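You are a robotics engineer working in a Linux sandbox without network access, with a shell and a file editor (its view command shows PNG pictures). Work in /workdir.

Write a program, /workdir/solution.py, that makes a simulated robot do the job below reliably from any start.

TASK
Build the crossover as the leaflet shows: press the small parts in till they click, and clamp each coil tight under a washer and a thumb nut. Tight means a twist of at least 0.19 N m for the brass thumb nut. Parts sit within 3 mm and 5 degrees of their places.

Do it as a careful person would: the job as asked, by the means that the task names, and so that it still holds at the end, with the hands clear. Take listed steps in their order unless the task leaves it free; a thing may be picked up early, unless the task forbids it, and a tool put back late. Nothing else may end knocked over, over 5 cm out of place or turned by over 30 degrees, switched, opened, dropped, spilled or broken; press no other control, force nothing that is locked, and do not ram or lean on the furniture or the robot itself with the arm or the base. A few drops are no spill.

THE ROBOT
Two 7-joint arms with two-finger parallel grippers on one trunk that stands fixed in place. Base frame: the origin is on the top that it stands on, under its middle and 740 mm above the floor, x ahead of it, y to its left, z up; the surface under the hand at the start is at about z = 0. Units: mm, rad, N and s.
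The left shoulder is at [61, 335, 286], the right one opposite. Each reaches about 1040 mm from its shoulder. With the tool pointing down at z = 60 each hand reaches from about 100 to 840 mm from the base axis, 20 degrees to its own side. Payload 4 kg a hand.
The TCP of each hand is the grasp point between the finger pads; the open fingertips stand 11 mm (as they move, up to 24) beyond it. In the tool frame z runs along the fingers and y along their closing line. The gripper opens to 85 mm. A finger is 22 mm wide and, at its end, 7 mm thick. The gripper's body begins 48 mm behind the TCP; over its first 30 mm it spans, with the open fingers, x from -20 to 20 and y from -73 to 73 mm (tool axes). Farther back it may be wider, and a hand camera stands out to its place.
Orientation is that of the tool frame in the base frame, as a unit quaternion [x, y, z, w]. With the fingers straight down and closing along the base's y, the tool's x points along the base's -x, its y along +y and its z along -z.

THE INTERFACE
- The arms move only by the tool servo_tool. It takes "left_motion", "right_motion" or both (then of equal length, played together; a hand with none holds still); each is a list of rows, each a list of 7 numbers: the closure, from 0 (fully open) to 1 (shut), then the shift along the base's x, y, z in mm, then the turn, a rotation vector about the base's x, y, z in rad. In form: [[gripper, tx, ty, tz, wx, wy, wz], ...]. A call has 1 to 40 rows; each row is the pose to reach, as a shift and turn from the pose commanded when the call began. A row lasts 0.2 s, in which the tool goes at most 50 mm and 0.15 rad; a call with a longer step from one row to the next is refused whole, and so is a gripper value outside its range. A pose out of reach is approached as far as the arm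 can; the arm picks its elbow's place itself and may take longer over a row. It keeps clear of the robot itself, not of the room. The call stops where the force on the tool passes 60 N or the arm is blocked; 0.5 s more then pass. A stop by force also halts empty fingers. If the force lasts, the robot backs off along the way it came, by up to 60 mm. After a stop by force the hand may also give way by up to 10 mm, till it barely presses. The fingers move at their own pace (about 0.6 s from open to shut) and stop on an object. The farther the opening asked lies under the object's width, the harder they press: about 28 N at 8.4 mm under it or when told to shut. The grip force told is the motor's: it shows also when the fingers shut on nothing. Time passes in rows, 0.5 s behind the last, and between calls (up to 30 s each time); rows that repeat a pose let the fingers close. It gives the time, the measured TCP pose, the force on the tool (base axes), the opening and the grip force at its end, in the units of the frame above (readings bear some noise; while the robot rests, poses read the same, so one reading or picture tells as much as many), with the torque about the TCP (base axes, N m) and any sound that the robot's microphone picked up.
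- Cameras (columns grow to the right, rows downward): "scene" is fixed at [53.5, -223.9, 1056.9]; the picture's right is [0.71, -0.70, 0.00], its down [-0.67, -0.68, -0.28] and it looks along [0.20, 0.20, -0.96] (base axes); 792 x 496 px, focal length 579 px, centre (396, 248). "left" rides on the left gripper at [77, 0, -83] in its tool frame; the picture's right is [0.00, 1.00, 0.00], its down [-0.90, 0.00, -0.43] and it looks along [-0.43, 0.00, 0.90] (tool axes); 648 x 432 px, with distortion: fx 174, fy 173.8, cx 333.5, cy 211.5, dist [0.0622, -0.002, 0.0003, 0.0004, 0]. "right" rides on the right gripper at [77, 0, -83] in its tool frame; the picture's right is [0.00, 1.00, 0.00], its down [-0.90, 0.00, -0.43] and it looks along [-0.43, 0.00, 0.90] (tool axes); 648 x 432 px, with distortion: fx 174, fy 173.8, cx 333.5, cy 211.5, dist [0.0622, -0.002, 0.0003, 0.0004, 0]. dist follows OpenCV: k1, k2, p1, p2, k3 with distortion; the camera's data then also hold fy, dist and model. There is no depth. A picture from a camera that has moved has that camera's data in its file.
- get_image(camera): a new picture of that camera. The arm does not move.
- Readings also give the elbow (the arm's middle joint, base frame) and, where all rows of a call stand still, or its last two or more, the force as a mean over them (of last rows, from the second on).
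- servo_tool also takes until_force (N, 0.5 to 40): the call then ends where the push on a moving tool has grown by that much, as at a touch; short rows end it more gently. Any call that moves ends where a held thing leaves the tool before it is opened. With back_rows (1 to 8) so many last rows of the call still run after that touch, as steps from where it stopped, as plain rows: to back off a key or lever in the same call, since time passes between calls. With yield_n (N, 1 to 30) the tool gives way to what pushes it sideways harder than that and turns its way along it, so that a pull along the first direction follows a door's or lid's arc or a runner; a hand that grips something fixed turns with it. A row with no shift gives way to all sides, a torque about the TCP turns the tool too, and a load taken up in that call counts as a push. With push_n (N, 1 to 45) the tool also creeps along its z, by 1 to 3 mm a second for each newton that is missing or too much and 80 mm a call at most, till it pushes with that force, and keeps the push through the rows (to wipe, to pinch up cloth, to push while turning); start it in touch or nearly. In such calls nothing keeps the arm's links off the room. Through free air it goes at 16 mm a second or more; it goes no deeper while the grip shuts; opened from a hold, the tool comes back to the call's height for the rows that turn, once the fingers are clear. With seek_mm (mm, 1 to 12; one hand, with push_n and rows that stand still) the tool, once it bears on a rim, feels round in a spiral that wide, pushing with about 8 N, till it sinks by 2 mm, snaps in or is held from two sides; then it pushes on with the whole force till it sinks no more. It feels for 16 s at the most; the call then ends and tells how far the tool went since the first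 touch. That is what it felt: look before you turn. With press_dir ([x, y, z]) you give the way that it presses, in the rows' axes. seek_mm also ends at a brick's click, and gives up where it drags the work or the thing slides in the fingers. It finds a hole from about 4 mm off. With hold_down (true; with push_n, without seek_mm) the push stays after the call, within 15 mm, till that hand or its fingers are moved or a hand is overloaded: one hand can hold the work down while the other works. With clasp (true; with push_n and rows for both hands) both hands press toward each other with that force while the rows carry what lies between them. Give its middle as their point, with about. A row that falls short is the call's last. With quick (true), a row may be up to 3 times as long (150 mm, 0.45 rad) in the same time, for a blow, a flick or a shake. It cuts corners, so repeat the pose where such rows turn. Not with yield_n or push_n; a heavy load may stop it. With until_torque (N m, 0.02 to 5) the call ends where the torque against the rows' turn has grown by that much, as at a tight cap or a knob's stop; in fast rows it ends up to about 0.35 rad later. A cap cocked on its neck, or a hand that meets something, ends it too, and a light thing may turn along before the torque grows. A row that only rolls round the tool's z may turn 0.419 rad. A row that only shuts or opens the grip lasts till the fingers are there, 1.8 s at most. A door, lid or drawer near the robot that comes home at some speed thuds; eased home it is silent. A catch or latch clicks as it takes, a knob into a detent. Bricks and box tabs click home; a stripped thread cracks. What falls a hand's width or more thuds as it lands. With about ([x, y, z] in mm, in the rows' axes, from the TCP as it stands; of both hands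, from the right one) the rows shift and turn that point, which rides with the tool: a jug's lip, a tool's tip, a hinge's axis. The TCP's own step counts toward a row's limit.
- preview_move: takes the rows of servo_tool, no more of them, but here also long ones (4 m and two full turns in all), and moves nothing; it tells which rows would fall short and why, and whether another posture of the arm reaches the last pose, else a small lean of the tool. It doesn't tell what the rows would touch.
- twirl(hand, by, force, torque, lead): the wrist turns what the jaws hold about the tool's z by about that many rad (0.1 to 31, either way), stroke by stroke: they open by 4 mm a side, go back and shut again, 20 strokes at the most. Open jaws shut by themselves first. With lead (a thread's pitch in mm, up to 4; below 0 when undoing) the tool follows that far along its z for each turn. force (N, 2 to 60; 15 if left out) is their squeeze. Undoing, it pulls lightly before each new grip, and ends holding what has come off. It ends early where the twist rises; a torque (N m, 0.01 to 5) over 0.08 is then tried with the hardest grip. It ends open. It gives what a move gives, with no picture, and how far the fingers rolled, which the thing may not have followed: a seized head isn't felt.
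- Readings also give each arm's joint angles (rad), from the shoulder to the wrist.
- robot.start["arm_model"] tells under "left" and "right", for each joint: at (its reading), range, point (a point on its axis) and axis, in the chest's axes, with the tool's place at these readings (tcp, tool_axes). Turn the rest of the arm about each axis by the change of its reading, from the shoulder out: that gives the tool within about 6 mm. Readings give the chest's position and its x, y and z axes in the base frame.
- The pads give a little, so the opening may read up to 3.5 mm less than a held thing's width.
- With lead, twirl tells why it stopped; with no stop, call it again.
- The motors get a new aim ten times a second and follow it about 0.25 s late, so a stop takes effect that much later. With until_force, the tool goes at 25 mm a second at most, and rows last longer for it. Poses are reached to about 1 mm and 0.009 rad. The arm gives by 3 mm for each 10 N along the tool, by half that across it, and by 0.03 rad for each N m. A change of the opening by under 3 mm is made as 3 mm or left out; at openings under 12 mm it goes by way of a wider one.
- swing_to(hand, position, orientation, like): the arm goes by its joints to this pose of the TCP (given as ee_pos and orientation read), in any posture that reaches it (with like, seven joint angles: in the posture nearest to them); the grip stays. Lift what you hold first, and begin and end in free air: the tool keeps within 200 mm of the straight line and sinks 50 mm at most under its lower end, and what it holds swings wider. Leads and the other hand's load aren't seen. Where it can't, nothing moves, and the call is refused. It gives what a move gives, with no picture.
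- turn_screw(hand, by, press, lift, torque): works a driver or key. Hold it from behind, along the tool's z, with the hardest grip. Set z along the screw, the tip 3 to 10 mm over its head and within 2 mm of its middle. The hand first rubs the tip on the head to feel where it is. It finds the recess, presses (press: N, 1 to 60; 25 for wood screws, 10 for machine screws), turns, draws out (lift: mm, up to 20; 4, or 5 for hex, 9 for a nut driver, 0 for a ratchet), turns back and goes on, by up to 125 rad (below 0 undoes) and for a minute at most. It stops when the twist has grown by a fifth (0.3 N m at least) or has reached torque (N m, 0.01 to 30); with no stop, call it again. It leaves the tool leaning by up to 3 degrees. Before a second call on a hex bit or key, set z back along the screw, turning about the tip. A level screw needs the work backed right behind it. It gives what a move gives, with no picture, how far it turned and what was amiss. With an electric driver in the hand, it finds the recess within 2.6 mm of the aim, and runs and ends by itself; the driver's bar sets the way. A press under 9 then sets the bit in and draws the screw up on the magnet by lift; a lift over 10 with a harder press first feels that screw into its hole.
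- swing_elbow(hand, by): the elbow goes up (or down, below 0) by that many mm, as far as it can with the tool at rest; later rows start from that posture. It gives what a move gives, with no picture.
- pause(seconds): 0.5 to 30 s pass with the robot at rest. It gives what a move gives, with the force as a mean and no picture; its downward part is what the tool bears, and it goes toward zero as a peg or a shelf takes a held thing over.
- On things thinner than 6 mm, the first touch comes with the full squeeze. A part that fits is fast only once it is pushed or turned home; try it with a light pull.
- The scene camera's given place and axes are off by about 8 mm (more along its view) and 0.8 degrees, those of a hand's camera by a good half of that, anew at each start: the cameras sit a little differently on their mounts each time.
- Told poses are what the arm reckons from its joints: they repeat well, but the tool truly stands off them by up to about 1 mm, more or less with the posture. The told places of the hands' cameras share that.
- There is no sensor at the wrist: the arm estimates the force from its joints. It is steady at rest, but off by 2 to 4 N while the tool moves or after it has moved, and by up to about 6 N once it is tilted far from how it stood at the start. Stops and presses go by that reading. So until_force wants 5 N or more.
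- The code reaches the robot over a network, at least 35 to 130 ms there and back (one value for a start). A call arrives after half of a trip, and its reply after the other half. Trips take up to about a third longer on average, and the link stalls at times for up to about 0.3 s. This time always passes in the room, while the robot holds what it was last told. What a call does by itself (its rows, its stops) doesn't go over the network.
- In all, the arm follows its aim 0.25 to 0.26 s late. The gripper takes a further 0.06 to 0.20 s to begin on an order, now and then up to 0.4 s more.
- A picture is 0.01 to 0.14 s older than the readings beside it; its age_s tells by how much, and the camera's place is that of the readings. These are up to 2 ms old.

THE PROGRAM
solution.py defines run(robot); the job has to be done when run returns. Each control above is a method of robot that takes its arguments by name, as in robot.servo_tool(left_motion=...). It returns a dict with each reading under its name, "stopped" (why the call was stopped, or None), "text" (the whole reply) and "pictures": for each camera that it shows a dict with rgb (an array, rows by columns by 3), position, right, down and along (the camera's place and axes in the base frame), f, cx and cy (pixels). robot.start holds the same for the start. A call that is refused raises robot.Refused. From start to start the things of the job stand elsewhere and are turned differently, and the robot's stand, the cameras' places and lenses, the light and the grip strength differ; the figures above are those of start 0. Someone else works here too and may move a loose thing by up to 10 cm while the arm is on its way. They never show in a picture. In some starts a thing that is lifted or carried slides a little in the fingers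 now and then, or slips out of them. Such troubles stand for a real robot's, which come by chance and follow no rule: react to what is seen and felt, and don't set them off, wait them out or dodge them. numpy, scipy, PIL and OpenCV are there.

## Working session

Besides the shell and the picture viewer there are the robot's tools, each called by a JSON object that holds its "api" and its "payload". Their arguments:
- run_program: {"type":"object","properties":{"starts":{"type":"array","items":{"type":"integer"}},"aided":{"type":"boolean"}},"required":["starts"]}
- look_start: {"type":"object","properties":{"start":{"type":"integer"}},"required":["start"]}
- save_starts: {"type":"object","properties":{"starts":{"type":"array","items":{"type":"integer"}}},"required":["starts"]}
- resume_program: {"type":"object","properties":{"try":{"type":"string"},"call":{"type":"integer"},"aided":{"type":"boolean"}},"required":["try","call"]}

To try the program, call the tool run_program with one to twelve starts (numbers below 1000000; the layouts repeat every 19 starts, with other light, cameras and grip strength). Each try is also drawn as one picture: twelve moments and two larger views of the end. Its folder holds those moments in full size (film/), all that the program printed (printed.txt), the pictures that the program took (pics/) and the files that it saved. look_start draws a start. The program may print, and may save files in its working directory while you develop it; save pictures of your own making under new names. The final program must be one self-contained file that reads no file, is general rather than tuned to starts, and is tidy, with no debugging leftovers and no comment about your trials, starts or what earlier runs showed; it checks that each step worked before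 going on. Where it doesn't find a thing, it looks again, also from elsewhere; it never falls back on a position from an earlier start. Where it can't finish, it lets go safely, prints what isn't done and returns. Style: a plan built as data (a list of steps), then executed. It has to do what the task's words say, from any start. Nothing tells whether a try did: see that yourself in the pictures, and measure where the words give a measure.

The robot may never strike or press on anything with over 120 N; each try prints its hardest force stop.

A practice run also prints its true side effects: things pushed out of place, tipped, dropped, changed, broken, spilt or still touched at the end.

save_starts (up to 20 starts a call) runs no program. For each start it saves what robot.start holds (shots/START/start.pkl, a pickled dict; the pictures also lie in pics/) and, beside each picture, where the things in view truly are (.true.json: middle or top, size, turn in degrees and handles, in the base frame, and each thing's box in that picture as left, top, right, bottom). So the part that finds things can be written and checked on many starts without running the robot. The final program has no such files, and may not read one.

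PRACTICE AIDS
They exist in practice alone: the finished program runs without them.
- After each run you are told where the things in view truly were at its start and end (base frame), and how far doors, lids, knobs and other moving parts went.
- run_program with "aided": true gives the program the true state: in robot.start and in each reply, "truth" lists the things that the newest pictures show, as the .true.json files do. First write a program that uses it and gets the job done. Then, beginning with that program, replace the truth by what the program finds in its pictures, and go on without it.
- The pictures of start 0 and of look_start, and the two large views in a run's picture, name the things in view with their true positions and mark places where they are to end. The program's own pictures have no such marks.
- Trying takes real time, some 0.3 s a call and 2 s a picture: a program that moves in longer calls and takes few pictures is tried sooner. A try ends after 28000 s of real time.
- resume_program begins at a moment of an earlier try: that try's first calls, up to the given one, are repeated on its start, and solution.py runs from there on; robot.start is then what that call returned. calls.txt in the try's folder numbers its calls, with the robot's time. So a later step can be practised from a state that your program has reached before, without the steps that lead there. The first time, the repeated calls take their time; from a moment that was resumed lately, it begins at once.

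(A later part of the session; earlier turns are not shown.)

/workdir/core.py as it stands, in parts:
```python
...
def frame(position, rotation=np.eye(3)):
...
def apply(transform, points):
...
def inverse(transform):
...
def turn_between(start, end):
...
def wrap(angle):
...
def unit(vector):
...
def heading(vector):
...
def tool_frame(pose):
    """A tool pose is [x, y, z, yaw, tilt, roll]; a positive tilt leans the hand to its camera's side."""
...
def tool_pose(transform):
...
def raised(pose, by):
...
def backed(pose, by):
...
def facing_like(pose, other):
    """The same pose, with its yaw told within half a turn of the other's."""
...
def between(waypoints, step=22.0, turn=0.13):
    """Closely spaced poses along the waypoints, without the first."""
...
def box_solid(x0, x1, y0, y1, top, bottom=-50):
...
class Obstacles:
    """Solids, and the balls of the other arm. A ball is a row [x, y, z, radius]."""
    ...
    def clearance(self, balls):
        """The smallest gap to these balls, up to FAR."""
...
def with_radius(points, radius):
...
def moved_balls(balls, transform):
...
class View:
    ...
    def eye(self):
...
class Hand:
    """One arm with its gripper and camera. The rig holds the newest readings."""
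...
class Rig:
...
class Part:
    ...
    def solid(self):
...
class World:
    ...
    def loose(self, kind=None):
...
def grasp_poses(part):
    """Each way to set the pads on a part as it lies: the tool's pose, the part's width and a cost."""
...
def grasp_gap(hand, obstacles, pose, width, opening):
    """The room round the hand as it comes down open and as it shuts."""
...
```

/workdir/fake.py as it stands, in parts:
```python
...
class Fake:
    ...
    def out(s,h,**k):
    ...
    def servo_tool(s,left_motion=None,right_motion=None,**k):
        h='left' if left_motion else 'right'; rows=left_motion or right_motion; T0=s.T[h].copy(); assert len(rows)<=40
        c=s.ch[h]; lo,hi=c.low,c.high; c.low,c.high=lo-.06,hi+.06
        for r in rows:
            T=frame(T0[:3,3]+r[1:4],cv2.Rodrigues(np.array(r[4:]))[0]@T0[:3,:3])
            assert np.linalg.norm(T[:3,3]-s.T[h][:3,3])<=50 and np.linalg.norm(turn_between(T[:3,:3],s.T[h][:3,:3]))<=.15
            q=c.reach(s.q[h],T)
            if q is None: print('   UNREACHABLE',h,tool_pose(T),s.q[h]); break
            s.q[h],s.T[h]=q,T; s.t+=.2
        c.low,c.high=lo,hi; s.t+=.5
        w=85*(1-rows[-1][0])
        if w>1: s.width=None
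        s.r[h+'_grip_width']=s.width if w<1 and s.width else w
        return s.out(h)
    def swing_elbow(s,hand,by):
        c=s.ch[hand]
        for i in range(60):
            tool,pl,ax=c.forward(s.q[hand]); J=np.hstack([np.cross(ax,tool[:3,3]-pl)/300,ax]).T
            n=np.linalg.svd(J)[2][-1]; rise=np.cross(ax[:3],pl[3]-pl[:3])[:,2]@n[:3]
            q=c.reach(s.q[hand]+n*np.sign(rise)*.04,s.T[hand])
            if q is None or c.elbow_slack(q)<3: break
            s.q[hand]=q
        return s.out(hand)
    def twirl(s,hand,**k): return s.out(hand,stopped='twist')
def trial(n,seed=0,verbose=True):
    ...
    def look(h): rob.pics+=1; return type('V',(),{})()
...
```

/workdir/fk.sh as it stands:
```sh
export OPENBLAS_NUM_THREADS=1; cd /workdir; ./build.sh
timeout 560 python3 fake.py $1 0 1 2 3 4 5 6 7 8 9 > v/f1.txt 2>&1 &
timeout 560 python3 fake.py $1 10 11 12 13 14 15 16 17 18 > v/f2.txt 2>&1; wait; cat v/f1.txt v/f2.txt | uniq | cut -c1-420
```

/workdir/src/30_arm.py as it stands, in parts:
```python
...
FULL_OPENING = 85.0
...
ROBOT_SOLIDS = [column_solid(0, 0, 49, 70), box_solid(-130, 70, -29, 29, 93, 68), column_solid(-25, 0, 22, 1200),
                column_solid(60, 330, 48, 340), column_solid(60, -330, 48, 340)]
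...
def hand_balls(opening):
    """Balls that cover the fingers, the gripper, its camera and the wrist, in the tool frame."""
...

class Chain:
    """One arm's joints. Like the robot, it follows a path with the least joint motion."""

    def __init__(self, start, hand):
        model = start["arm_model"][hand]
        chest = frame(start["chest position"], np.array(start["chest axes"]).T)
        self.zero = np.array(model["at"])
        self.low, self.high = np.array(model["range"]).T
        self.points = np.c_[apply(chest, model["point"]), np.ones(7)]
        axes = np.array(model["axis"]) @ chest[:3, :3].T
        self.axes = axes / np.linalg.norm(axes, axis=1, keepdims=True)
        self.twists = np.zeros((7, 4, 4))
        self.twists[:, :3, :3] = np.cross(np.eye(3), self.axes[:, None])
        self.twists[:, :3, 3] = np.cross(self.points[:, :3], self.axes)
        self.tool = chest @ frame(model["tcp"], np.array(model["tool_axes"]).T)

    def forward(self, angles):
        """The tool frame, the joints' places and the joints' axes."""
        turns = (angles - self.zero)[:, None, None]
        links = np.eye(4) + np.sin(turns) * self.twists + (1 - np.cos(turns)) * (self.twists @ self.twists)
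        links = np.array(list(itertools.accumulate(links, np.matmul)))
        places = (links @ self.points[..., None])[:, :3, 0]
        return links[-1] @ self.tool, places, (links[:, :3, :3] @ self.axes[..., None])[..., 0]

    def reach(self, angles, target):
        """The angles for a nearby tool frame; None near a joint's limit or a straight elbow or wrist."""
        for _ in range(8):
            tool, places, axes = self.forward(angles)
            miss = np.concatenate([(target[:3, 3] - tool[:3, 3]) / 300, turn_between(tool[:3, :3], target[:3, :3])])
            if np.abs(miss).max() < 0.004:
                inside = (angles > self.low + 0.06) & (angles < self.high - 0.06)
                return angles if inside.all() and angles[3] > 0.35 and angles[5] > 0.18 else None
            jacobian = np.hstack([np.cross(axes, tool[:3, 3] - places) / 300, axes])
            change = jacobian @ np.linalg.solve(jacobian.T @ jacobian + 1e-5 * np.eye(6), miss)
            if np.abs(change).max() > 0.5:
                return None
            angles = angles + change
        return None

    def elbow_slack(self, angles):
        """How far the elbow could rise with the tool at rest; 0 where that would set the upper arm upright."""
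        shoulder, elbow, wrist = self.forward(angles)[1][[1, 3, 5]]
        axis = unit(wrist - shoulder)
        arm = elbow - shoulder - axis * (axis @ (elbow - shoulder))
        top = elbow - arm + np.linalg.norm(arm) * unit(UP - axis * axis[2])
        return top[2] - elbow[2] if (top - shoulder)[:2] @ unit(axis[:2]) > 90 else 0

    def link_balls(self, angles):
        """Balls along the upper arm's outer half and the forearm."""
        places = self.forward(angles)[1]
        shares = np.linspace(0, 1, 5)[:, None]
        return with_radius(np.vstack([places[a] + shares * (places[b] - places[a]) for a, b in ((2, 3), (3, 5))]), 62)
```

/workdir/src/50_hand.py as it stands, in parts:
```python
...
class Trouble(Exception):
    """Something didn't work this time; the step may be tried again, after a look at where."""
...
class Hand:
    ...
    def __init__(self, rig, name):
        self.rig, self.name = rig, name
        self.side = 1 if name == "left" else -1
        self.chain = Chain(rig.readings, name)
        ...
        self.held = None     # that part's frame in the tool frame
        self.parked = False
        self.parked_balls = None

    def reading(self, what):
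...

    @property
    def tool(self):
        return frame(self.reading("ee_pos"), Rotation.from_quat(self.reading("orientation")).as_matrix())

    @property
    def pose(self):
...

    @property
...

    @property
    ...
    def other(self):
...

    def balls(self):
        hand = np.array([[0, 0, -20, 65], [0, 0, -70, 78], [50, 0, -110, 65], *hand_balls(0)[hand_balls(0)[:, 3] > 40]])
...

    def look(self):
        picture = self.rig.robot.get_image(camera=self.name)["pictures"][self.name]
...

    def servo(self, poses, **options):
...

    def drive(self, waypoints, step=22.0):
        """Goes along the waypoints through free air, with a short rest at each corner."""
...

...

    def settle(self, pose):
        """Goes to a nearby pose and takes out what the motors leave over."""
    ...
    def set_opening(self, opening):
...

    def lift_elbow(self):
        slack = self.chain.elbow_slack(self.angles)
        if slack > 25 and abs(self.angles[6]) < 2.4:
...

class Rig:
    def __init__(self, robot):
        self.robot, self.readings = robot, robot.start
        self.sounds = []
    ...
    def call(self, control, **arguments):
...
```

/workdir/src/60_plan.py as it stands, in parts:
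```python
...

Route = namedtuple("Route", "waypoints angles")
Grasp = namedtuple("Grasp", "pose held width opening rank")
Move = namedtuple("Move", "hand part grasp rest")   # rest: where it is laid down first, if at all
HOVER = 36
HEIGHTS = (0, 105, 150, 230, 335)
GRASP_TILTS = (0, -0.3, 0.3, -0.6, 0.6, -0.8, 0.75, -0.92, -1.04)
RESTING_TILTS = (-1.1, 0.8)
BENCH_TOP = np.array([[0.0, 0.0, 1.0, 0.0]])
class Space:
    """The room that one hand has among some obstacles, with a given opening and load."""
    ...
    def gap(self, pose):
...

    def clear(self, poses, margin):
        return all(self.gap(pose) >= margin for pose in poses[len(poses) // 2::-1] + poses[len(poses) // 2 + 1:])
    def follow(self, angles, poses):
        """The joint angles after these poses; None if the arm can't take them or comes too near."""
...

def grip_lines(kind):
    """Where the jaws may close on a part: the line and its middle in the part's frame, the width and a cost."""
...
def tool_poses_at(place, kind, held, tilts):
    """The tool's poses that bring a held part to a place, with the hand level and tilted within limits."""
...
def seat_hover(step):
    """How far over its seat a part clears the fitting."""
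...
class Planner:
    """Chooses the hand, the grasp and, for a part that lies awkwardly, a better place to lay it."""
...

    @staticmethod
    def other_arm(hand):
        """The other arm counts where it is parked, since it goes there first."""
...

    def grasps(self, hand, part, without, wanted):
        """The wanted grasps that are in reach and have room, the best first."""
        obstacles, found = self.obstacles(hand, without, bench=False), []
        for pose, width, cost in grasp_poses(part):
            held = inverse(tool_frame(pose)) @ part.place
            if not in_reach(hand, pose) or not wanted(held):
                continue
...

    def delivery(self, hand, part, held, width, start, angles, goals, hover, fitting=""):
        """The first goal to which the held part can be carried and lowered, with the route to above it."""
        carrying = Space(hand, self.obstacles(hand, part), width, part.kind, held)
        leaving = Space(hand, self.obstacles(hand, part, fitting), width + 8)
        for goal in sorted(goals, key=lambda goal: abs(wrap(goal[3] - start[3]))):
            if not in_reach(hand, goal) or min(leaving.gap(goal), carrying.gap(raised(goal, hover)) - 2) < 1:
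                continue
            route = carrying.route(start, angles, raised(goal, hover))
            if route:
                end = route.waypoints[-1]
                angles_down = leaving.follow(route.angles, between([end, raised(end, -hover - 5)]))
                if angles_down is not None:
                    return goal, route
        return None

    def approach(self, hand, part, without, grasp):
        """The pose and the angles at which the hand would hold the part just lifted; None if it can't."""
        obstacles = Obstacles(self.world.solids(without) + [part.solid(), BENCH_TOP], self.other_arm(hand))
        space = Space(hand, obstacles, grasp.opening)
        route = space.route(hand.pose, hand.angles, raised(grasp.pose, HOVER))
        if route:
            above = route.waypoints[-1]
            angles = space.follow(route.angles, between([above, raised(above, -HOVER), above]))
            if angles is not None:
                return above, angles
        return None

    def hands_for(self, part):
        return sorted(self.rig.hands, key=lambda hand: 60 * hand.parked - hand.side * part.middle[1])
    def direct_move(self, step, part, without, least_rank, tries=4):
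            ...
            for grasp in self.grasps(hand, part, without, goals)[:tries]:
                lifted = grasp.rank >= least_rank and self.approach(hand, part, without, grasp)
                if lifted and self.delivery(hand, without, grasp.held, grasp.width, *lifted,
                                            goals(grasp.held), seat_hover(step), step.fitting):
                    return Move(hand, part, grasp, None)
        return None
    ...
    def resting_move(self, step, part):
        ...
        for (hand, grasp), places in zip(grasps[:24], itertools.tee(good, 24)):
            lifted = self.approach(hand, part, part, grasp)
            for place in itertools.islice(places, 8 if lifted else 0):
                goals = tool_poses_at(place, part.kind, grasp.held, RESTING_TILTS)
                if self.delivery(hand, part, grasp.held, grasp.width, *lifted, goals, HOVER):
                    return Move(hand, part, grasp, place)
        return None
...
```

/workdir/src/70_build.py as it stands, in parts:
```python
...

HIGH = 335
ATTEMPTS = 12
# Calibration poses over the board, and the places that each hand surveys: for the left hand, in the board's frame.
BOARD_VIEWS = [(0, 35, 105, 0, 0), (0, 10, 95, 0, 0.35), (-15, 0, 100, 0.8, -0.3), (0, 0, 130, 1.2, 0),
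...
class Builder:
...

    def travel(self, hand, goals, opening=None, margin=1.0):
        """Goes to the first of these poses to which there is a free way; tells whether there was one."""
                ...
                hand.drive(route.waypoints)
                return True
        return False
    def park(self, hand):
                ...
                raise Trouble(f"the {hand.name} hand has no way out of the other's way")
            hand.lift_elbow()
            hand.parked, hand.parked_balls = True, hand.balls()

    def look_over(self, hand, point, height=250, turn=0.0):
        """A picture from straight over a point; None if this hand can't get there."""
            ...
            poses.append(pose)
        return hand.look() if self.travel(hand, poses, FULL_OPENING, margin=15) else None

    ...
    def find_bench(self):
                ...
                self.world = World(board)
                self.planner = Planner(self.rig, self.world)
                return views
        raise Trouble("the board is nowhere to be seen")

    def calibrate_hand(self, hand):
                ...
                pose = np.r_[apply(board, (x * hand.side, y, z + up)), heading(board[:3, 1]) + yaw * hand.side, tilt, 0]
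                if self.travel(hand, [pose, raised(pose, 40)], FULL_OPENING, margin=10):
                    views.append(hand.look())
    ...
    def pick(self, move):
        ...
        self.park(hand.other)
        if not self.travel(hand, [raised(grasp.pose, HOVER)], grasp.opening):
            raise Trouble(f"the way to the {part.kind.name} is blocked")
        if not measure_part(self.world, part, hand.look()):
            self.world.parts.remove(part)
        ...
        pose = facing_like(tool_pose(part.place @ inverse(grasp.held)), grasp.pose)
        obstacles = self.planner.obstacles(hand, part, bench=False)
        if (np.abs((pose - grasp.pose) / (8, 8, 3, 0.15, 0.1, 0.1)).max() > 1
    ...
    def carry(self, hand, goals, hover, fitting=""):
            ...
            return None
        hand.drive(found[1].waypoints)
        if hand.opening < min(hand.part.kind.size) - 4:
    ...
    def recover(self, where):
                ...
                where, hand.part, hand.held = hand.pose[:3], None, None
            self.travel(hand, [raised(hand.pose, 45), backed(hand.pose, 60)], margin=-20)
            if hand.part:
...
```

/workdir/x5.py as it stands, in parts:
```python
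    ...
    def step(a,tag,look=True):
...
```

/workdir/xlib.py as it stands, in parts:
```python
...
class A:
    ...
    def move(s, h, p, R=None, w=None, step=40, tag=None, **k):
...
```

```bash
cd /workdir; cp -r src v/src_old; python3 - <<'E'
import re
p='src/30_arm.py'; s=open(p).read()
i=s.index('class Chain:')
s=s[:i]+'''class Chain:
    """One arm's joints."""
    UPPER_ARM, FOREARM, WRIST = 421, 314, 309

    def __init__(self, start, hand):
        model = start["arm_model"][hand]
        chest = frame(start["chest position"], np.array(start["chest axes"]).T)
        self.zero = np.array(model["at"])
        self.low, self.high = np.array(model["range"]).T
        self.points = np.c_[apply(chest, model["point"]), np.ones(7)]
        self.axes = unit(np.array(model["axis"]) @ chest[:3, :3].T)
        self.twists = np.zeros((7, 4, 4))
        self.twists[:, :3, :3] = np.cross(np.eye(3), self.axes[:, None])
        self.twists[:, :3, 3] = np.cross(self.points[:, :3], self.axes)
        self.tool = chest @ frame(model["tcp"], np.array(model["tool_axes"]).T)
        self.shoulder = np.r_[self.points[0, :2], self.points[1, 2]]

    def forward(self, angles):
        """The tool frame, the joints' places and the joints' axes."""
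        turns = (angles - self.zero)[:, None, None]
        links = np.eye(4) + np.sin(turns) * self.twists + (1 - np.cos(turns)) * (self.twists @ self.twists)
        links = np.array(list(itertools.accumulate(links, np.matmul)))
        places = (links @ self.points[..., None])[:, :3, 0]
        return links[-1] @ self.tool, places, (links[:, :3, :3] @ self.axes[..., None])[..., 0]

    def allows(self, angles):
        """Whether the joints keep off their limits, and the elbow and the wrist aren't straight."""
        inside = (angles > self.low + 0.06) & (angles < self.high - 0.06)
        return inside.all() and angles[3] > 0.35 and abs(angles[5]) > 0.12

    def reach(self, angles, target):
        """The angles for a nearby tool frame, with the least joint motion; None if there are none."""
        for _ in range(8):
            tool, places, axes = self.forward(angles)
            miss = np.concatenate([(target[:3, 3] - tool[:3, 3]) / 300, turn_between(tool[:3, :3], target[:3, :3])])
            if np.abs(miss).max() < 0.004:
                return angles if self.allows(angles) else None
            jacobian = np.hstack([np.cross(axes, tool[:3, 3] - places) / 300, axes])
            change = jacobian @ np.linalg.solve(jacobian.T @ jacobian + 1e-5 * np.eye(6), miss)
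            if np.abs(change).max() > 0.5:
                return None
            angles = angles + change
        return None

    def rough_postures(self, pose):
        """Nearly the angles for a pose with the elbow on top, the wrist either way round."""
        tool = tool_frame(pose)
        way = tool[:3, 3] - self.WRIST * tool[:3, 2] - self.shoulder
        span, upper, fore = np.linalg.norm(way), self.UPPER_ARM, self.FOREARM
        if not 262 < span < 722:
            return []
        lean = np.arccos(way[2] / span) - np.arccos((upper ** 2 + span ** 2 - fore ** 2) / (2 * upper * span))
        bend = np.arccos((span ** 2 - upper ** 2 - fore ** 2) / (2 * upper * fore))
        arm = [heading(way) * self.axes[0, 2], lean, 0, bend]
        straight, _, axes = self.forward(np.r_[arm, 0, 0, 0])
        basis = np.array([np.cross(axes[5], axes[4]), axes[5], axes[4]])
        turn = basis @ tool[:3, :3] @ straight[:3, :3].T @ basis.T
        twist, roll = heading(turn[:, 2]), np.arctan2(turn[2, 1], -turn[2, 0]) * np.sign(axes[4] @ axes[6])
        flex = np.arccos(np.clip(turn[2, 2], -1, 1))
        return [np.r_[arm, wrap(twist + flip), flex * np.cos(flip), wrap(roll + flip)] for flip in (0, np.pi)]

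    def postures(self, pose):
        found = [self.reach(angles, tool_frame(pose)) for angles in self.rough_postures(pose)
                 if self.allows(angles) and abs(angles[4]) < 2.3]
        return [angles for angles in found if angles is not None]

    def upright(self, like, radius, height):
        """The posture with the fingers down at this radius and height, its first and last joints as given."""
        angles = self.rough_postures(np.r_[self.shoulder[:2] + (radius, 0), height, 0, 0, 0])[0]
        return np.r_[like[0], angles[1:6], like[6]]

    def link_balls(self, places):
        """Balls along the upper arm's outer half and the forearm."""
        shares = np.linspace(0, 1, 5)[:, None]
        return with_radius(np.vstack([places[a] + shares * (places[b] - places[a]) for a, b in ((2, 3), (3, 5))]), 62)

    def balls(self, angles):
        """Balls that cover the arm and its hand."""
        tool, places, _ = self.forward(angles)
        hand = [[0, 0, -20, 65], [0, 0, -70, 78], [50, 0, -110, 65], *hand_balls(0)[hand_balls(0)[:, 3] > 40]]
        return np.vstack([self.link_balls(places), moved_balls(np.array(hand), tool)])
'''
open(p,'w').write(s)

p='src/50_hand.py'; s=open(p).read()
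s=s.replace('''        self.parked = False
        self.parked_balls = None
''','''        self.berth = None    # its posture while the other hand works
''')
i=s.index('    def balls(self):'); j=s.index('    def look(self):')
s=s[:i]+'''    @property
    def parked(self):
        return self.berth is not None and np.linalg.norm(self.tool - self.chain.forward(self.berth)[0]) < 15

'''+s[j:]
s=s.replace("        self.parked = False\n","")
i=s.index('    def drive(self'); j=s.index('    def settle(self')
s=s[:i]+'''    def check_arrival(self, reply, position):
        if reply["stopped"]:
            raise Trouble(f"the {self.name} hand stopped: {reply['stopped']}")
        if np.linalg.norm(self.pose[:3] - position) > 4:
            raise Trouble(f"the {self.name} hand fell short")

    def go(self, pose, step=22.0):
        """Goes straight to a pose through free air."""
        poses = between([self.pose, facing_like(pose, self.pose)], step)
        for first in range(0, len(poses), 20):
            part = poses[first:first + 20]
            self.check_arrival(self.servo(part), part[-1][:3])

    def swing(self, angles, tool=None):
        """Goes by the joints to a posture, in stages that keep it on the straight line between the angles."""
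        stages = np.linspace(self.angles, angles, 2 + int(np.abs(angles - self.angles)[:6].max() / 1.2))[1:]
        targets = [self.chain.forward(stage)[0] for stage in stages]
        targets[-1] = targets[-1] if tool is None else tool
        for stage, target in zip(stages, targets):
            reply = self.rig.call("swing_to", hand=self.name, position=target[:3, 3].tolist(), like=stage.tolist(),
                                  orientation=Rotation.from_matrix(target[:3, :3]).as_quat().tolist())
            self.check_arrival(reply, target[:3, 3])

    def drive(self, route):
        if route.rise[2] > self.pose[2] + 1:
            self.go(route.rise)
        for angles in route.postures[:-1]:
            self.swing(angles)
        self.swing(route.postures[-1], tool_frame(route.above))
        if route.goal[2] < route.above[2] - 1:
            self.go(route.goal)

'''+s[j:]
i=s.index('\n    def lift_elbow'); j=s.index('\n\nclass Rig')
s=s[:i]+s[j:]
open(p,'w').write(s)

p='src/60_plan.py'; s=open(p).read()
s=s.replace('Route = namedtuple("Route", "waypoints angles")','# A route rises straight to a pose, swings through some postures to above its goal and comes straight down.\nRoute = namedtuple("Route", "rise postures above goal")')
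s=s.replace("HEIGHTS = (0, 105, 150, 230, 335)\n","SWING_LEVEL = 72\nDETOURS = [(380, 170), (300, 230), (480, 200), (300, 340), (420, 340)]   # radius and height\nLEVERS = np.array([600, 600, 300, 500, 300, 330, 90])\n")
i=s.index('    def clear(self, poses, margin):'); j=s.index('def grip_lines')
s=s[:i]+'''    def follow(self, angles, start, end, margin):
        """The angles after a straight move; None if the arm can't make it or comes too near something."""
        chain = self.hand.chain
        for pose in between([start, end]):
            angles = chain.reach(angles, tool_frame(pose))
            if angles is None or self.gap(pose) < margin:
                return None
        return angles if self.obstacles.clearance(chain.link_balls(chain.forward(angles)[1])) > 10 else None

    def posture_gap(self, angles):
        tool, places, _ = self.hand.chain.forward(angles)
        return self.obstacles.clearance(np.vstack([moved_balls(self.balls, tool), self.hand.chain.link_balls(places)]))

    def can_swing(self, start, end):
        """Whether the straight line between two postures keeps clear and doesn't dip."""
        margin = min(16, self.posture_gap(start) - 1.5, self.posture_gap(end) - 1.5)
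        line = np.linspace(start, end, 3 + int(np.abs(end - start) @ LEVERS / 30))
        heights = [self.hand.chain.forward(angles)[0][2, 3] for angles in (start, end, *line[2::5])]
        return (margin > 2 and min(heights) > min(heights[:2]) - 25
                and all(self.posture_gap(angles) > margin for angles in (*line[4::8], *line)))

    def aloft(self, pose):
        """The pose, raised till the hand and its load are above all the parts."""
        balls = moved_balls(self.balls, tool_frame(pose))
        return raised(pose, max(0, SWING_LEVEL - (balls[:, 2] - balls[:, 3]).min()))

    def ways(self, start, end):
        """Postures to go through between two others, the shortest ways first."""
        yield [end]
        middle = (start + end) / 2
        for stops in ([middle], [start, end], [start], [end], [start, np.r_[middle[:6], start[6]], end],
                      [start, np.r_[middle[:6], start[6]], np.r_[middle[:6], end[6]], end]):
            for radius, height in DETOURS:
                yield [self.hand.chain.upright(stop, radius, height) for stop in stops] + [end]

    def endings(self, goal):
        """The postures above a goal from which the hand can come straight down to it."""
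        above = self.aloft(goal)
        return [angles for angles in self.hand.chain.postures(above)
                if self.follow(angles, above, goal, min(4, self.gap(goal) - 1)) is not None]

    def route(self, start, angles, goal, endings=None):
        """A free way from a pose and its angles to a goal; None if there is none."""
        endings = self.endings(goal) if endings is None else endings
        for rise in (self.aloft(start), start, raised(self.aloft(start), 60)) if endings else ():
            first = self.follow(angles, start, rise, min(4, self.gap(start) - 1)) if rise[2] > start[2] + 1 else angles
            for end in sorted(endings, key=lambda end: np.abs(end - angles).sum()) if first is not None else ():
                for postures in self.ways(first, end):
                    if all(self.can_swing(*leg) for leg in zip([first] + postures, postures)):
                        return Route(rise, postures, self.aloft(goal), goal)
        return None


def in_reach(hand, pose):
    return any(map(hand.chain.allows, hand.chain.rough_postures(pose)))


'''+s[j:]
i=s.index('    @staticmethod\n    def other_arm'); j=s.index('    def grasps(self')
s=s[:i]+'''    def obstacles(self, hand, without=None, fitting="", more=(BENCH_TOP,)):
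        """The other arm counts at its berth, since it goes there first."""
        return Obstacles(self.world.solids(without, fitting) + list(more), hand.other.chain.balls(hand.other.berth))

'''+s[j:]
s=s.replace("self.obstacles(hand, without, bench=False)","self.obstacles(hand, without, more=())")
s=s.replace("if not in_reach(hand, pose) or not wanted(held):","if not (in_reach(hand, pose) and wanted(held)):")
i=s.index('    def delivery(self'); j=s.index('    def hands_for')
s=s[:i]+'''    def delivery(self, hand, part, held, width, start, angles, goals, hover, fitting=""):
        """The first goal to which the held part can be carried and lowered, with the route to above it."""
        carrying = Space(hand, self.obstacles(hand, part), width, part.kind, held)
        leaving = Space(hand, self.obstacles(hand, part, fitting), width + 8)

        def effort(goal):
            return min((np.abs(end - angles).sum() + 1.2 * abs(end[6]) for end in hand.chain.rough_postures(goal)
                        if hand.chain.allows(end)), default=np.inf)

        for goal in sorted(goals, key=effort):
            over = raised(goal, hover)
            if in_reach(hand, goal) and min(leaving.gap(goal), carrying.gap(over) - 2) > 1:
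                endings = [end for end in carrying.endings(over)
                           if leaving.follow(end, carrying.aloft(over), raised(goal, -1), -1) is not None]
                route = carrying.route(start, angles, over, endings)
                if route:
                    return goal, route
        return None

    def approach(self, hand, part, without, grasp):
        """The route to the hover pose of a grasp that the arm can come down to; None if there is none."""
        space = Space(hand, self.obstacles(hand, without, more=(part.solid(), BENCH_TOP)), grasp.opening)
        hover = raised(grasp.pose, HOVER)
        endings = [end for end in space.endings(hover)
                   if space.follow(end, space.aloft(hover), grasp.pose, -np.inf) is not None]
        return space.route(hand.pose, hand.angles, hover, endings)

'''+s[j:]
s=s.replace('''                lifted = grasp.rank >= least_rank and self.approach(hand, part, without, grasp)
                if lifted and self.delivery(hand, without, grasp.held, grasp.width, *lifted,
                                            goals(grasp.held), seat_hover(step), step.fitting):
                    return Move(hand, part, grasp, None)''','''                route = grasp.rank >= least_rank and self.approach(hand, part, without, grasp)
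                if route and self.delivery(hand, without, grasp.held, grasp.width, route.above, route.postures[-1],
                                           goals(grasp.held), seat_hover(step), step.fitting):
                    return Move(hand, part, grasp, route, None)''')
s=s.replace('''            lifted = self.approach(hand, part, part, grasp)
            for place in itertools.islice(places, 8 if lifted else 0):
                goals = tool_poses_at(place, part.kind, grasp.held, RESTING_TILTS)
                if self.delivery(hand, part, grasp.held, grasp.width, *lifted, goals, HOVER):
                    return Move(hand, part, grasp, place)''','''            route = self.approach(hand, part, part, grasp)
            for place in itertools.islice(places, 8 if route else 0):
                goals = tool_poses_at(place, part.kind, grasp.held, RESTING_TILTS)
                if self.delivery(hand, part, grasp.held, grasp.width, route.above, route.postures[-1], goals, HOVER):
                    return Move(hand, part, grasp, route, place)''')
s=s.replace('"hand part grasp rest")','"hand part grasp route rest")')
open(p,'w').write(s)

p='src/70_build.py'; s=open(p).read()
i=s.index('    def travel(self'); j=s.index('    def look_over')
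s=s[:i]+'''    def space(self, hand, opening):
        solids = self.world.solids(hand.part) if self.world else ROBOT_SOLIDS + [UNSEEN_BENCH]
        obstacles = Obstacles(solids + [BENCH_TOP], hand.other.chain.balls(hand.other.angles))
        return Space(hand, obstacles, opening, hand.part and hand.part.kind, hand.held)

    def travel(self, hand, goals, margin=10):
        """Goes to the first of these poses to which there is a free way; tells whether there was one."""
        space = self.space(hand, hand.opening)
        for goal in goals:
            route = space.gap(goal) > margin and space.route(hand.pose, hand.angles, goal)
            if route:
                hand.drive(route)
                return True
        return False

    def choose_berth(self, hand):
        space = Space(hand, Obstacles(self.world.solids()), FULL_OPENING)
        berths = [hand.chain.upright([-angle, 0, 0, 0, 0, 0, 0], radius, HIGH)
                  for angle, radius in itertools.product((0.9, 0.5, 0.1, -0.2), (400, 330, 270))]
        hand.berth = max(berths, key=lambda berth: min(space.posture_gap(berth), 30))

    def park(self, hand):
        if not hand.parked:
            goal = tool_pose(hand.chain.forward(hand.berth)[0])
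            route = self.space(hand, hand.opening).route(hand.pose, hand.angles, goal, [hand.berth])
            if route is None:
                raise Trouble(f"the {hand.name} hand has no way out of the other's way")
            hand.drive(route)

'''+s[j:]
s=s.replace("HIGH = 335\n","HIGH = 335\nUNSEEN_BENCH = box_solid(-2000, 2000, -2000, 2000, 280)\n")
s=s.replace("self.travel(hand, poses, FULL_OPENING, margin=15)","self.travel(hand, poses)")
s=s.replace("self.travel(hand, [pose, raised(pose, 40)], FULL_OPENING, margin=10)","self.travel(hand, [pose, raised(pose, 40)])")
s=s.replace('''                self.planner = Planner(self.rig, self.world)
''','''                self.planner = Planner(self.rig, self.world)
                for hand in self.rig.hands:
                    self.choose_berth(hand)
''')
s=s.replace('''        if not self.travel(hand, [raised(grasp.pose, HOVER)], grasp.opening):
            raise Trouble(f"the way to the {part.kind.name} is blocked")
''','''        hand.go(move.route.rise)
        hand.set_opening(grasp.opening)
        hand.drive(move.route)
''')
s=s.replace("self.planner.obstacles(hand, part, bench=False)","self.planner.obstacles(hand, part, more=())")
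s=s.replace("hand.drive(found[1].waypoints)","hand.drive(found[1])")
s=s.replace("        hand.lift_elbow()\n        return True","        return True").replace("            hand.lift_elbow()\n","")
s=s.replace("self.travel(hand, [raised(hand.pose, 45), backed(hand.pose, 60)], margin=-20)","hand.go(raised(hand.pose, max(0, 60 - hand.pose[2])), 12.0)")
open(p,'w').write(s)

p='fake.py'; s=open(p).read()
i=s.index('    def swing_elbow'); j=s.index('    def twirl')
s=s[:i]+'''    def swing_to(s,hand,position,orientation,like):
        s.t+=.7+np.abs(np.array(like)-s.q[hand]).max()/.345
        s.q[hand]=np.array(like); s.T[hand]=frame(position,Rotation.from_quat(orientation).as_matrix())
        assert np.linalg.norm(s.ch[hand].forward(s.q[hand])[0][:3,3]-position)<3
        return s.out(hand)
'''+s[j:]
s=s.replace("c=s.ch[h]; lo,hi=c.low,c.high; c.low,c.high=lo-.06,hi+.06","c=s.ch[h]; lo,hi=c.low,c.high; c.allows=lambda q:(q>lo).all() and (q<hi).all()")
open(p,'w').write(s)
E
time bash fk.sh 0
```

```text
0 0 5s sim 618 calls 345 pics 86 prep 0s/22p r:blue *l:yell l:yell r:red *l:resi l:resi l:resi(t-0.9 r1.5) l:fuse *r:term r:term *l:term(t0.3 r1.6) l:term l:larg l:smal l:wash r:wash l:thum r:thum
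1 0 4s sim 452 calls 204 pics 56 prep 0s/22p r:blue r:yell *l:red l:red *l:resi l:resi *r:resi l:resi l:fuse r:term FAIL '2s' terminal plug [array([ 170.76, -286.8 ,    7.5 ])]
2 0 5s sim 658 calls 345 pics 84 prep 0s/22p l:blue l:yell *l:red l:red r:resi l:resi r:fuse l:term *r:term(t0.3 r1.6) l:term l:larg l:smal r:wash *l:wash r:wash l:thum r:thum
3 0 4s sim 364 calls 171 pics 47 prep 0s/21p r:blue l:yell *l:red l:red *l:resi l:resi *r:resi l:resi FAIL '0s' fuse [array([458., 181.,   6.])]
4 0 4s sim 266 calls 131 pics 40 prep 0s/22p r:blue(t0.0 r2.3) l:yell r:red *r:resi l:resi FAIL '2s' resistor [array([ 519.03, -242.51,    6.5 ])]
5 0 3s sim 328 calls 159 pics 48 prep 0s/22p r:blue r:yell r:red l:resi none r:fuse *l:term r:term FAIL '2s' terminal plug [array([ 300.32, -375.97,    7.5 ])]
6 0 4s sim 398 calls 207 pics 56 prep 0s/22p r:blue r:yell r:red *r:resi l:resi *l:resi l:resi r:fuse *l:term l:term FAIL '1s' terminal plug [array([ 292.81, -347.41,    7.5 ])]
7 0 23s sim 680 calls 385 pics 92 prep 0s/22p r:blue r:yell *r:red(t0.3 r-0.4) l:red l:resi *l:resi *l:resi[15s] r:resi r:fuse *r:term l:term *r:term l:term l:larg l:smal *r:wash r:wash *r:wash r:wash l:thum l:thum
8 0 9s sim 696 calls 372 pics 88 prep 0s/22p r:blue l:yell *r:red r:red *l:resi l:resi *r:resi l:resi l:fuse(t0.0 r2.2) *l:term l:term *l:term(t0.3 r1.6) l:term l:larg r:smal r:wash l:wash r:thum l:thum
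9 0 6s sim 674 calls 351 pics 85 prep 0s/21p r:blue r:yell r:red *r:resi l:resi *l:resi l:resi r:fuse *l:term(t-0.3 r1.5) l:term *r:term l:term l:larg r:smal l:wash r:wash l:thum l:thum
10 0 7s sim 637 calls 359 pics 88 prep 0s/22p *l:blue l:blue r:yell r:red *r:resi l:resi *r:resi l:resi r:fuse l:term *l:term l:term l:larg l:smal l:wash *l:wash r:wash l:thum l:thum
11 0 5s sim 410 calls 206 pics 55 prep 0s/21p l:blue l:yell r:red l:resi *l:resi l:resi *l:fuse l:fuse *l:term l:term FAIL '0s' terminal plug [array([ 81.39, -20.88,   7.5 ])]
12 0 9s sim 677 calls 370 pics 87 prep 1s/21p r:blue *r:yell r:yell r:red *r:resi l:resi *r:resi r:resi r:fuse *l:term l:term *r:term l:term *r:larg r:larg none r:wash *r:wash r:wash r:thum r:thum
13 0 7s sim 683 calls 367 pics 88 prep 0s/22p r:blue r:yell *r:red l:red *r:resi r:resi *l:resi l:resi l:fuse *r:term l:term *r:term l:term l:larg l:smal(t0.0 r2.4) r:wash l:wash l:thum r:thum
14 0 0s sim 163 calls 55 pics 26 prep 0s/22p r:blue FAIL '0s' yellow capacitor [array([ 406., -254.,   10.])]
15 0 0s sim 133 calls 37 pics 22 prep 0s/22p FAIL '0s' blue capacitor [array([ 519., -193.,    8.])]
16 0 11s sim 706 calls 382 pics 92 prep 0s/22p *r:blue r:blue r:yell l:red *l:resi l:resi *r:resi l:resi *r:fuse l:fuse *r:term r:term *r:term l:term l:larg l:smal l:wash r:wash r:thum *r:thum r:thum
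17 0 9s sim 622 calls 342 pics 85 prep 0s/21p r:blue l:yell l:red *l:resi l:resi *l:resi l:resi l:fuse l:term *l:term l:term l:larg l:smal r:wash l:wash r:thum *l:thum r:thum
18 0 3s sim 478 calls 275 pics 76 prep 0s/22p r:blue r:yell(t0.0 r2.2) r:red l:resi none r:fuse *r:term l:term r:term(t-0.9 r1.6) l:larg l:smal l:wash l:wash l:thum r:thum
real	1m7.497s
user	1m58.409s
sys	0m0.412s
```

```bash
cd /workdir; cat > t9.py <<'E'
import sys,pickle,numpy as np,core,collections
from core import *
np.set_printoptions(suppress=True,linewidth=160,precision=2)
def load(f):
    r,w,step,hs=pickle.load(open(f,'rb'))
    rig=Rig.__new__(Rig); rig.readings=r; rig.hands=[]
    for d in hs:
        h=Hand.__new__(Hand); h.__dict__.update(d); h.rig=rig; rig.hands.append(h)
    return rig,w,step
def draw(w,part,size=330,sc=1.3):
    im=np.full((int(size*sc),int(size*sc),3),255,np.uint8)
    g=np.arange(im.shape[0])/sc-size/2
    X,Y=np.meshgrid(g,-g); c=apply(inverse(w.board),part.middle)
    for z,col in ((4,(200,200,200)),(14,(150,150,150)),(40,(90,90,90)),(120,(0,0,120))):
        P=apply(w.board,np.c_[X.ravel()+c[0],Y.ravel()+c[1],np.full(X.size,z)])
        for s in w.solids(part): im.reshape(-1,3)[(P@s[:,:3].T+s[:,3]).max(1)<0]=col
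    P[:,2]=part.middle[2]; s=part.solid(); im.reshape(-1,3)[(P@s[:,:3].T+s[:,3]).max(1)<0]=(0,160,0)
    cv2.putText(im,f'{part.kind.name} {c.round()}',(2,14),0,.5,(255,0,0)); return im
ims=[]
for f in sys.argv[1:]:
    rig,w,step=load(f); pl=Planner(rig,w)
    for part in w.loose(step.kind):
        print(f,part.middle,apply(inverse(w.board),part.middle)); ims.append(draw(w,part))
        for h in rig.hands:
            ob=pl.obstacles(h,part,more=()); C=collections.Counter(); best=-99
            for pose,width,cost in grasp_poses(part):
                if not in_reach(h,pose): C['reach']+=1; continue
                g=grasp_gap(h,ob,pose,width,width+7); best=max(best,g)
                C['gap' if g<1.2 else 'ok']+=1
            gs=pl.grasps(h,part,part,lambda x:True)
            print('  ',h.name,dict(C),'best gap',round(best,1),[(g.pose[3:5].round(1).tolist(),g.width,round(g.rank,1),bool(pl.approach(h,part,part,g))) for g in gs[:5]])
while len(ims)%4: ims.append(ims[0]*0)
cv2.imwrite('v/a.png',np.vstack([np.hstack(ims[i:i+4]) for i in range(0,len(ims),4)]))
E
python3 t9.py v/fail_{1_0_term,3_0_fuse,4_0_resi,5_0_term,6_0_term,11_0_term,14_0_yell,15_0_blue}.pkl
```

```text
v/fail_1_0_term.pkl [ 170.76 -286.8     7.5 ] [ 306.8  -219.24    7.5 ]
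   left {'ok': 24, 'gap': 16, 'reach': 16} best gap 51.9 [([-1.9, 0.0], 27, np.float64(5.0), False), ([-1.9, 0.3], 27, np.float64(4.7), True), ([1.3, -0.3], 27, np.float64(4.4), True), ([-1.9, 0.6], 27, np.float64(4.4), True), ([-1.9, 0.8], 27, np.float64(4.2), True)]
   right {'reach': 40, 'ok': 16} best gap 51.9 [([-1.9, 0.6], 27, np.float64(4.3), True), ([1.3, -0.6], 27, np.float64(4.2), False), ([-1.9, 0.8], 27, np.float64(4.1), True), ([1.3, -0.8], 27, np.float64(4.0), False), ([1.3, -0.9], 27, np.float64(3.9), False)]
v/fail_3_0_fuse.pkl [458. 181.   6.] [-111.  118.    6.]
   left {'gap': 53, 'reach': 1} best gap 0.2 []
   right {'gap': 32, 'reach': 22} best gap 0.2 []
v/fail_4_0_resi.pkl [ 519.03 -242.51    6.5 ] [262.51 129.03   6.5 ]
   left {'reach': 32, 'gap': 24} best gap -1.5 []
   right {'gap': 40, 'ok': 4, 'reach': 12} best gap 3.5 [([-3.3, 0.3], 48, np.float64(2.6), True), ([-0.1, -0.3], 48, np.float64(2.4), True), ([-3.3, 0.3], 48, np.float64(1.1), True), ([-0.1, -0.3], 48, np.float64(1.0), True)]
v/fail_5_0_term.pkl [ 300.32 -375.97    7.5 ] [395.97 -89.68   7.5 ]
   left {'reach': 32, 'ok': 24} best gap 16.6 [([-2.3, 0.3], 27, np.float64(4.7), True), ([-2.3, 0.6], 27, np.float64(4.4), True), ([0.8, -0.3], 27, np.float64(4.4), True), ([-2.3, 0.8], 27, np.float64(4.2), True), ([0.8, -0.6], 27, np.float64(4.1), True)]
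   right {'reach': 28, 'ok': 16, 'gap': 12} best gap 16.6 [([-2.3, 0.3], 27, np.float64(4.6), True), ([0.8, -0.3], 27, np.float64(4.5), True), ([-2.3, 0.6], 27, np.float64(4.3), True), ([0.8, -0.6], 27, np.float64(4.2), True), ([-2.3, 0.8], 27, np.float64(4.2), True)]
v/fail_6_0_term.pkl [ 292.81 -347.41    7.5 ] [367.41 -97.19   7.5 ]
   left {'gap': 32, 'reach': 24} best gap -3.5 []
   right {'reach': 32, 'gap': 23, 'ok': 1} best gap 1.3 [([-0.9, -0.3], 26, np.float64(-4.3), True)]
v/fail_11_0_term.pkl [ 81.39 -20.88   7.5 ] [  90.88 -258.61    7.5 ]
   left {'gap': 34, 'ok': 18, 'reach': 4} best gap 9.2 [([-2.6, 0.8], 27, np.float64(4.2), False), ([0.6, -0.8], 27, np.float64(3.9), False), ([0.6, -0.9], 27, np.float64(3.8), False), ([0.6, -1.0], 27, np.float64(3.7), False), ([-2.6, 0.6], 27, np.float64(3.2), False)]
   right {'gap': 31, 'ok': 10, 'reach': 15} best gap 8.4 [([-2.6, 0.8], 27, np.float64(4.1), False), ([0.6, -0.8], 27, np.float64(4.0), False), ([0.6, -0.9], 27, np.float64(3.9), False), ([0.6, -1.0], 27, np.float64(3.8), False), ([-2.6, 0.6], 27, np.float64(3.1), False)]
v/fail_14_0_yell.pkl [ 406. -254.   10.] [374.  16.  10.]
   left {'gap': 30, 'reach': 24} best gap 0.9 []
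   right {'gap': 42, 'reach': 12} best gap 0.9 []
v/fail_15_0_blue.pkl [ 519. -193.    8.] [263. 129.   8.]
   left {'gap': 30, 'reach': 24} best gap -3.0 []
   right {'reach': 28, 'gap': 26} best gap -1.4 []
```

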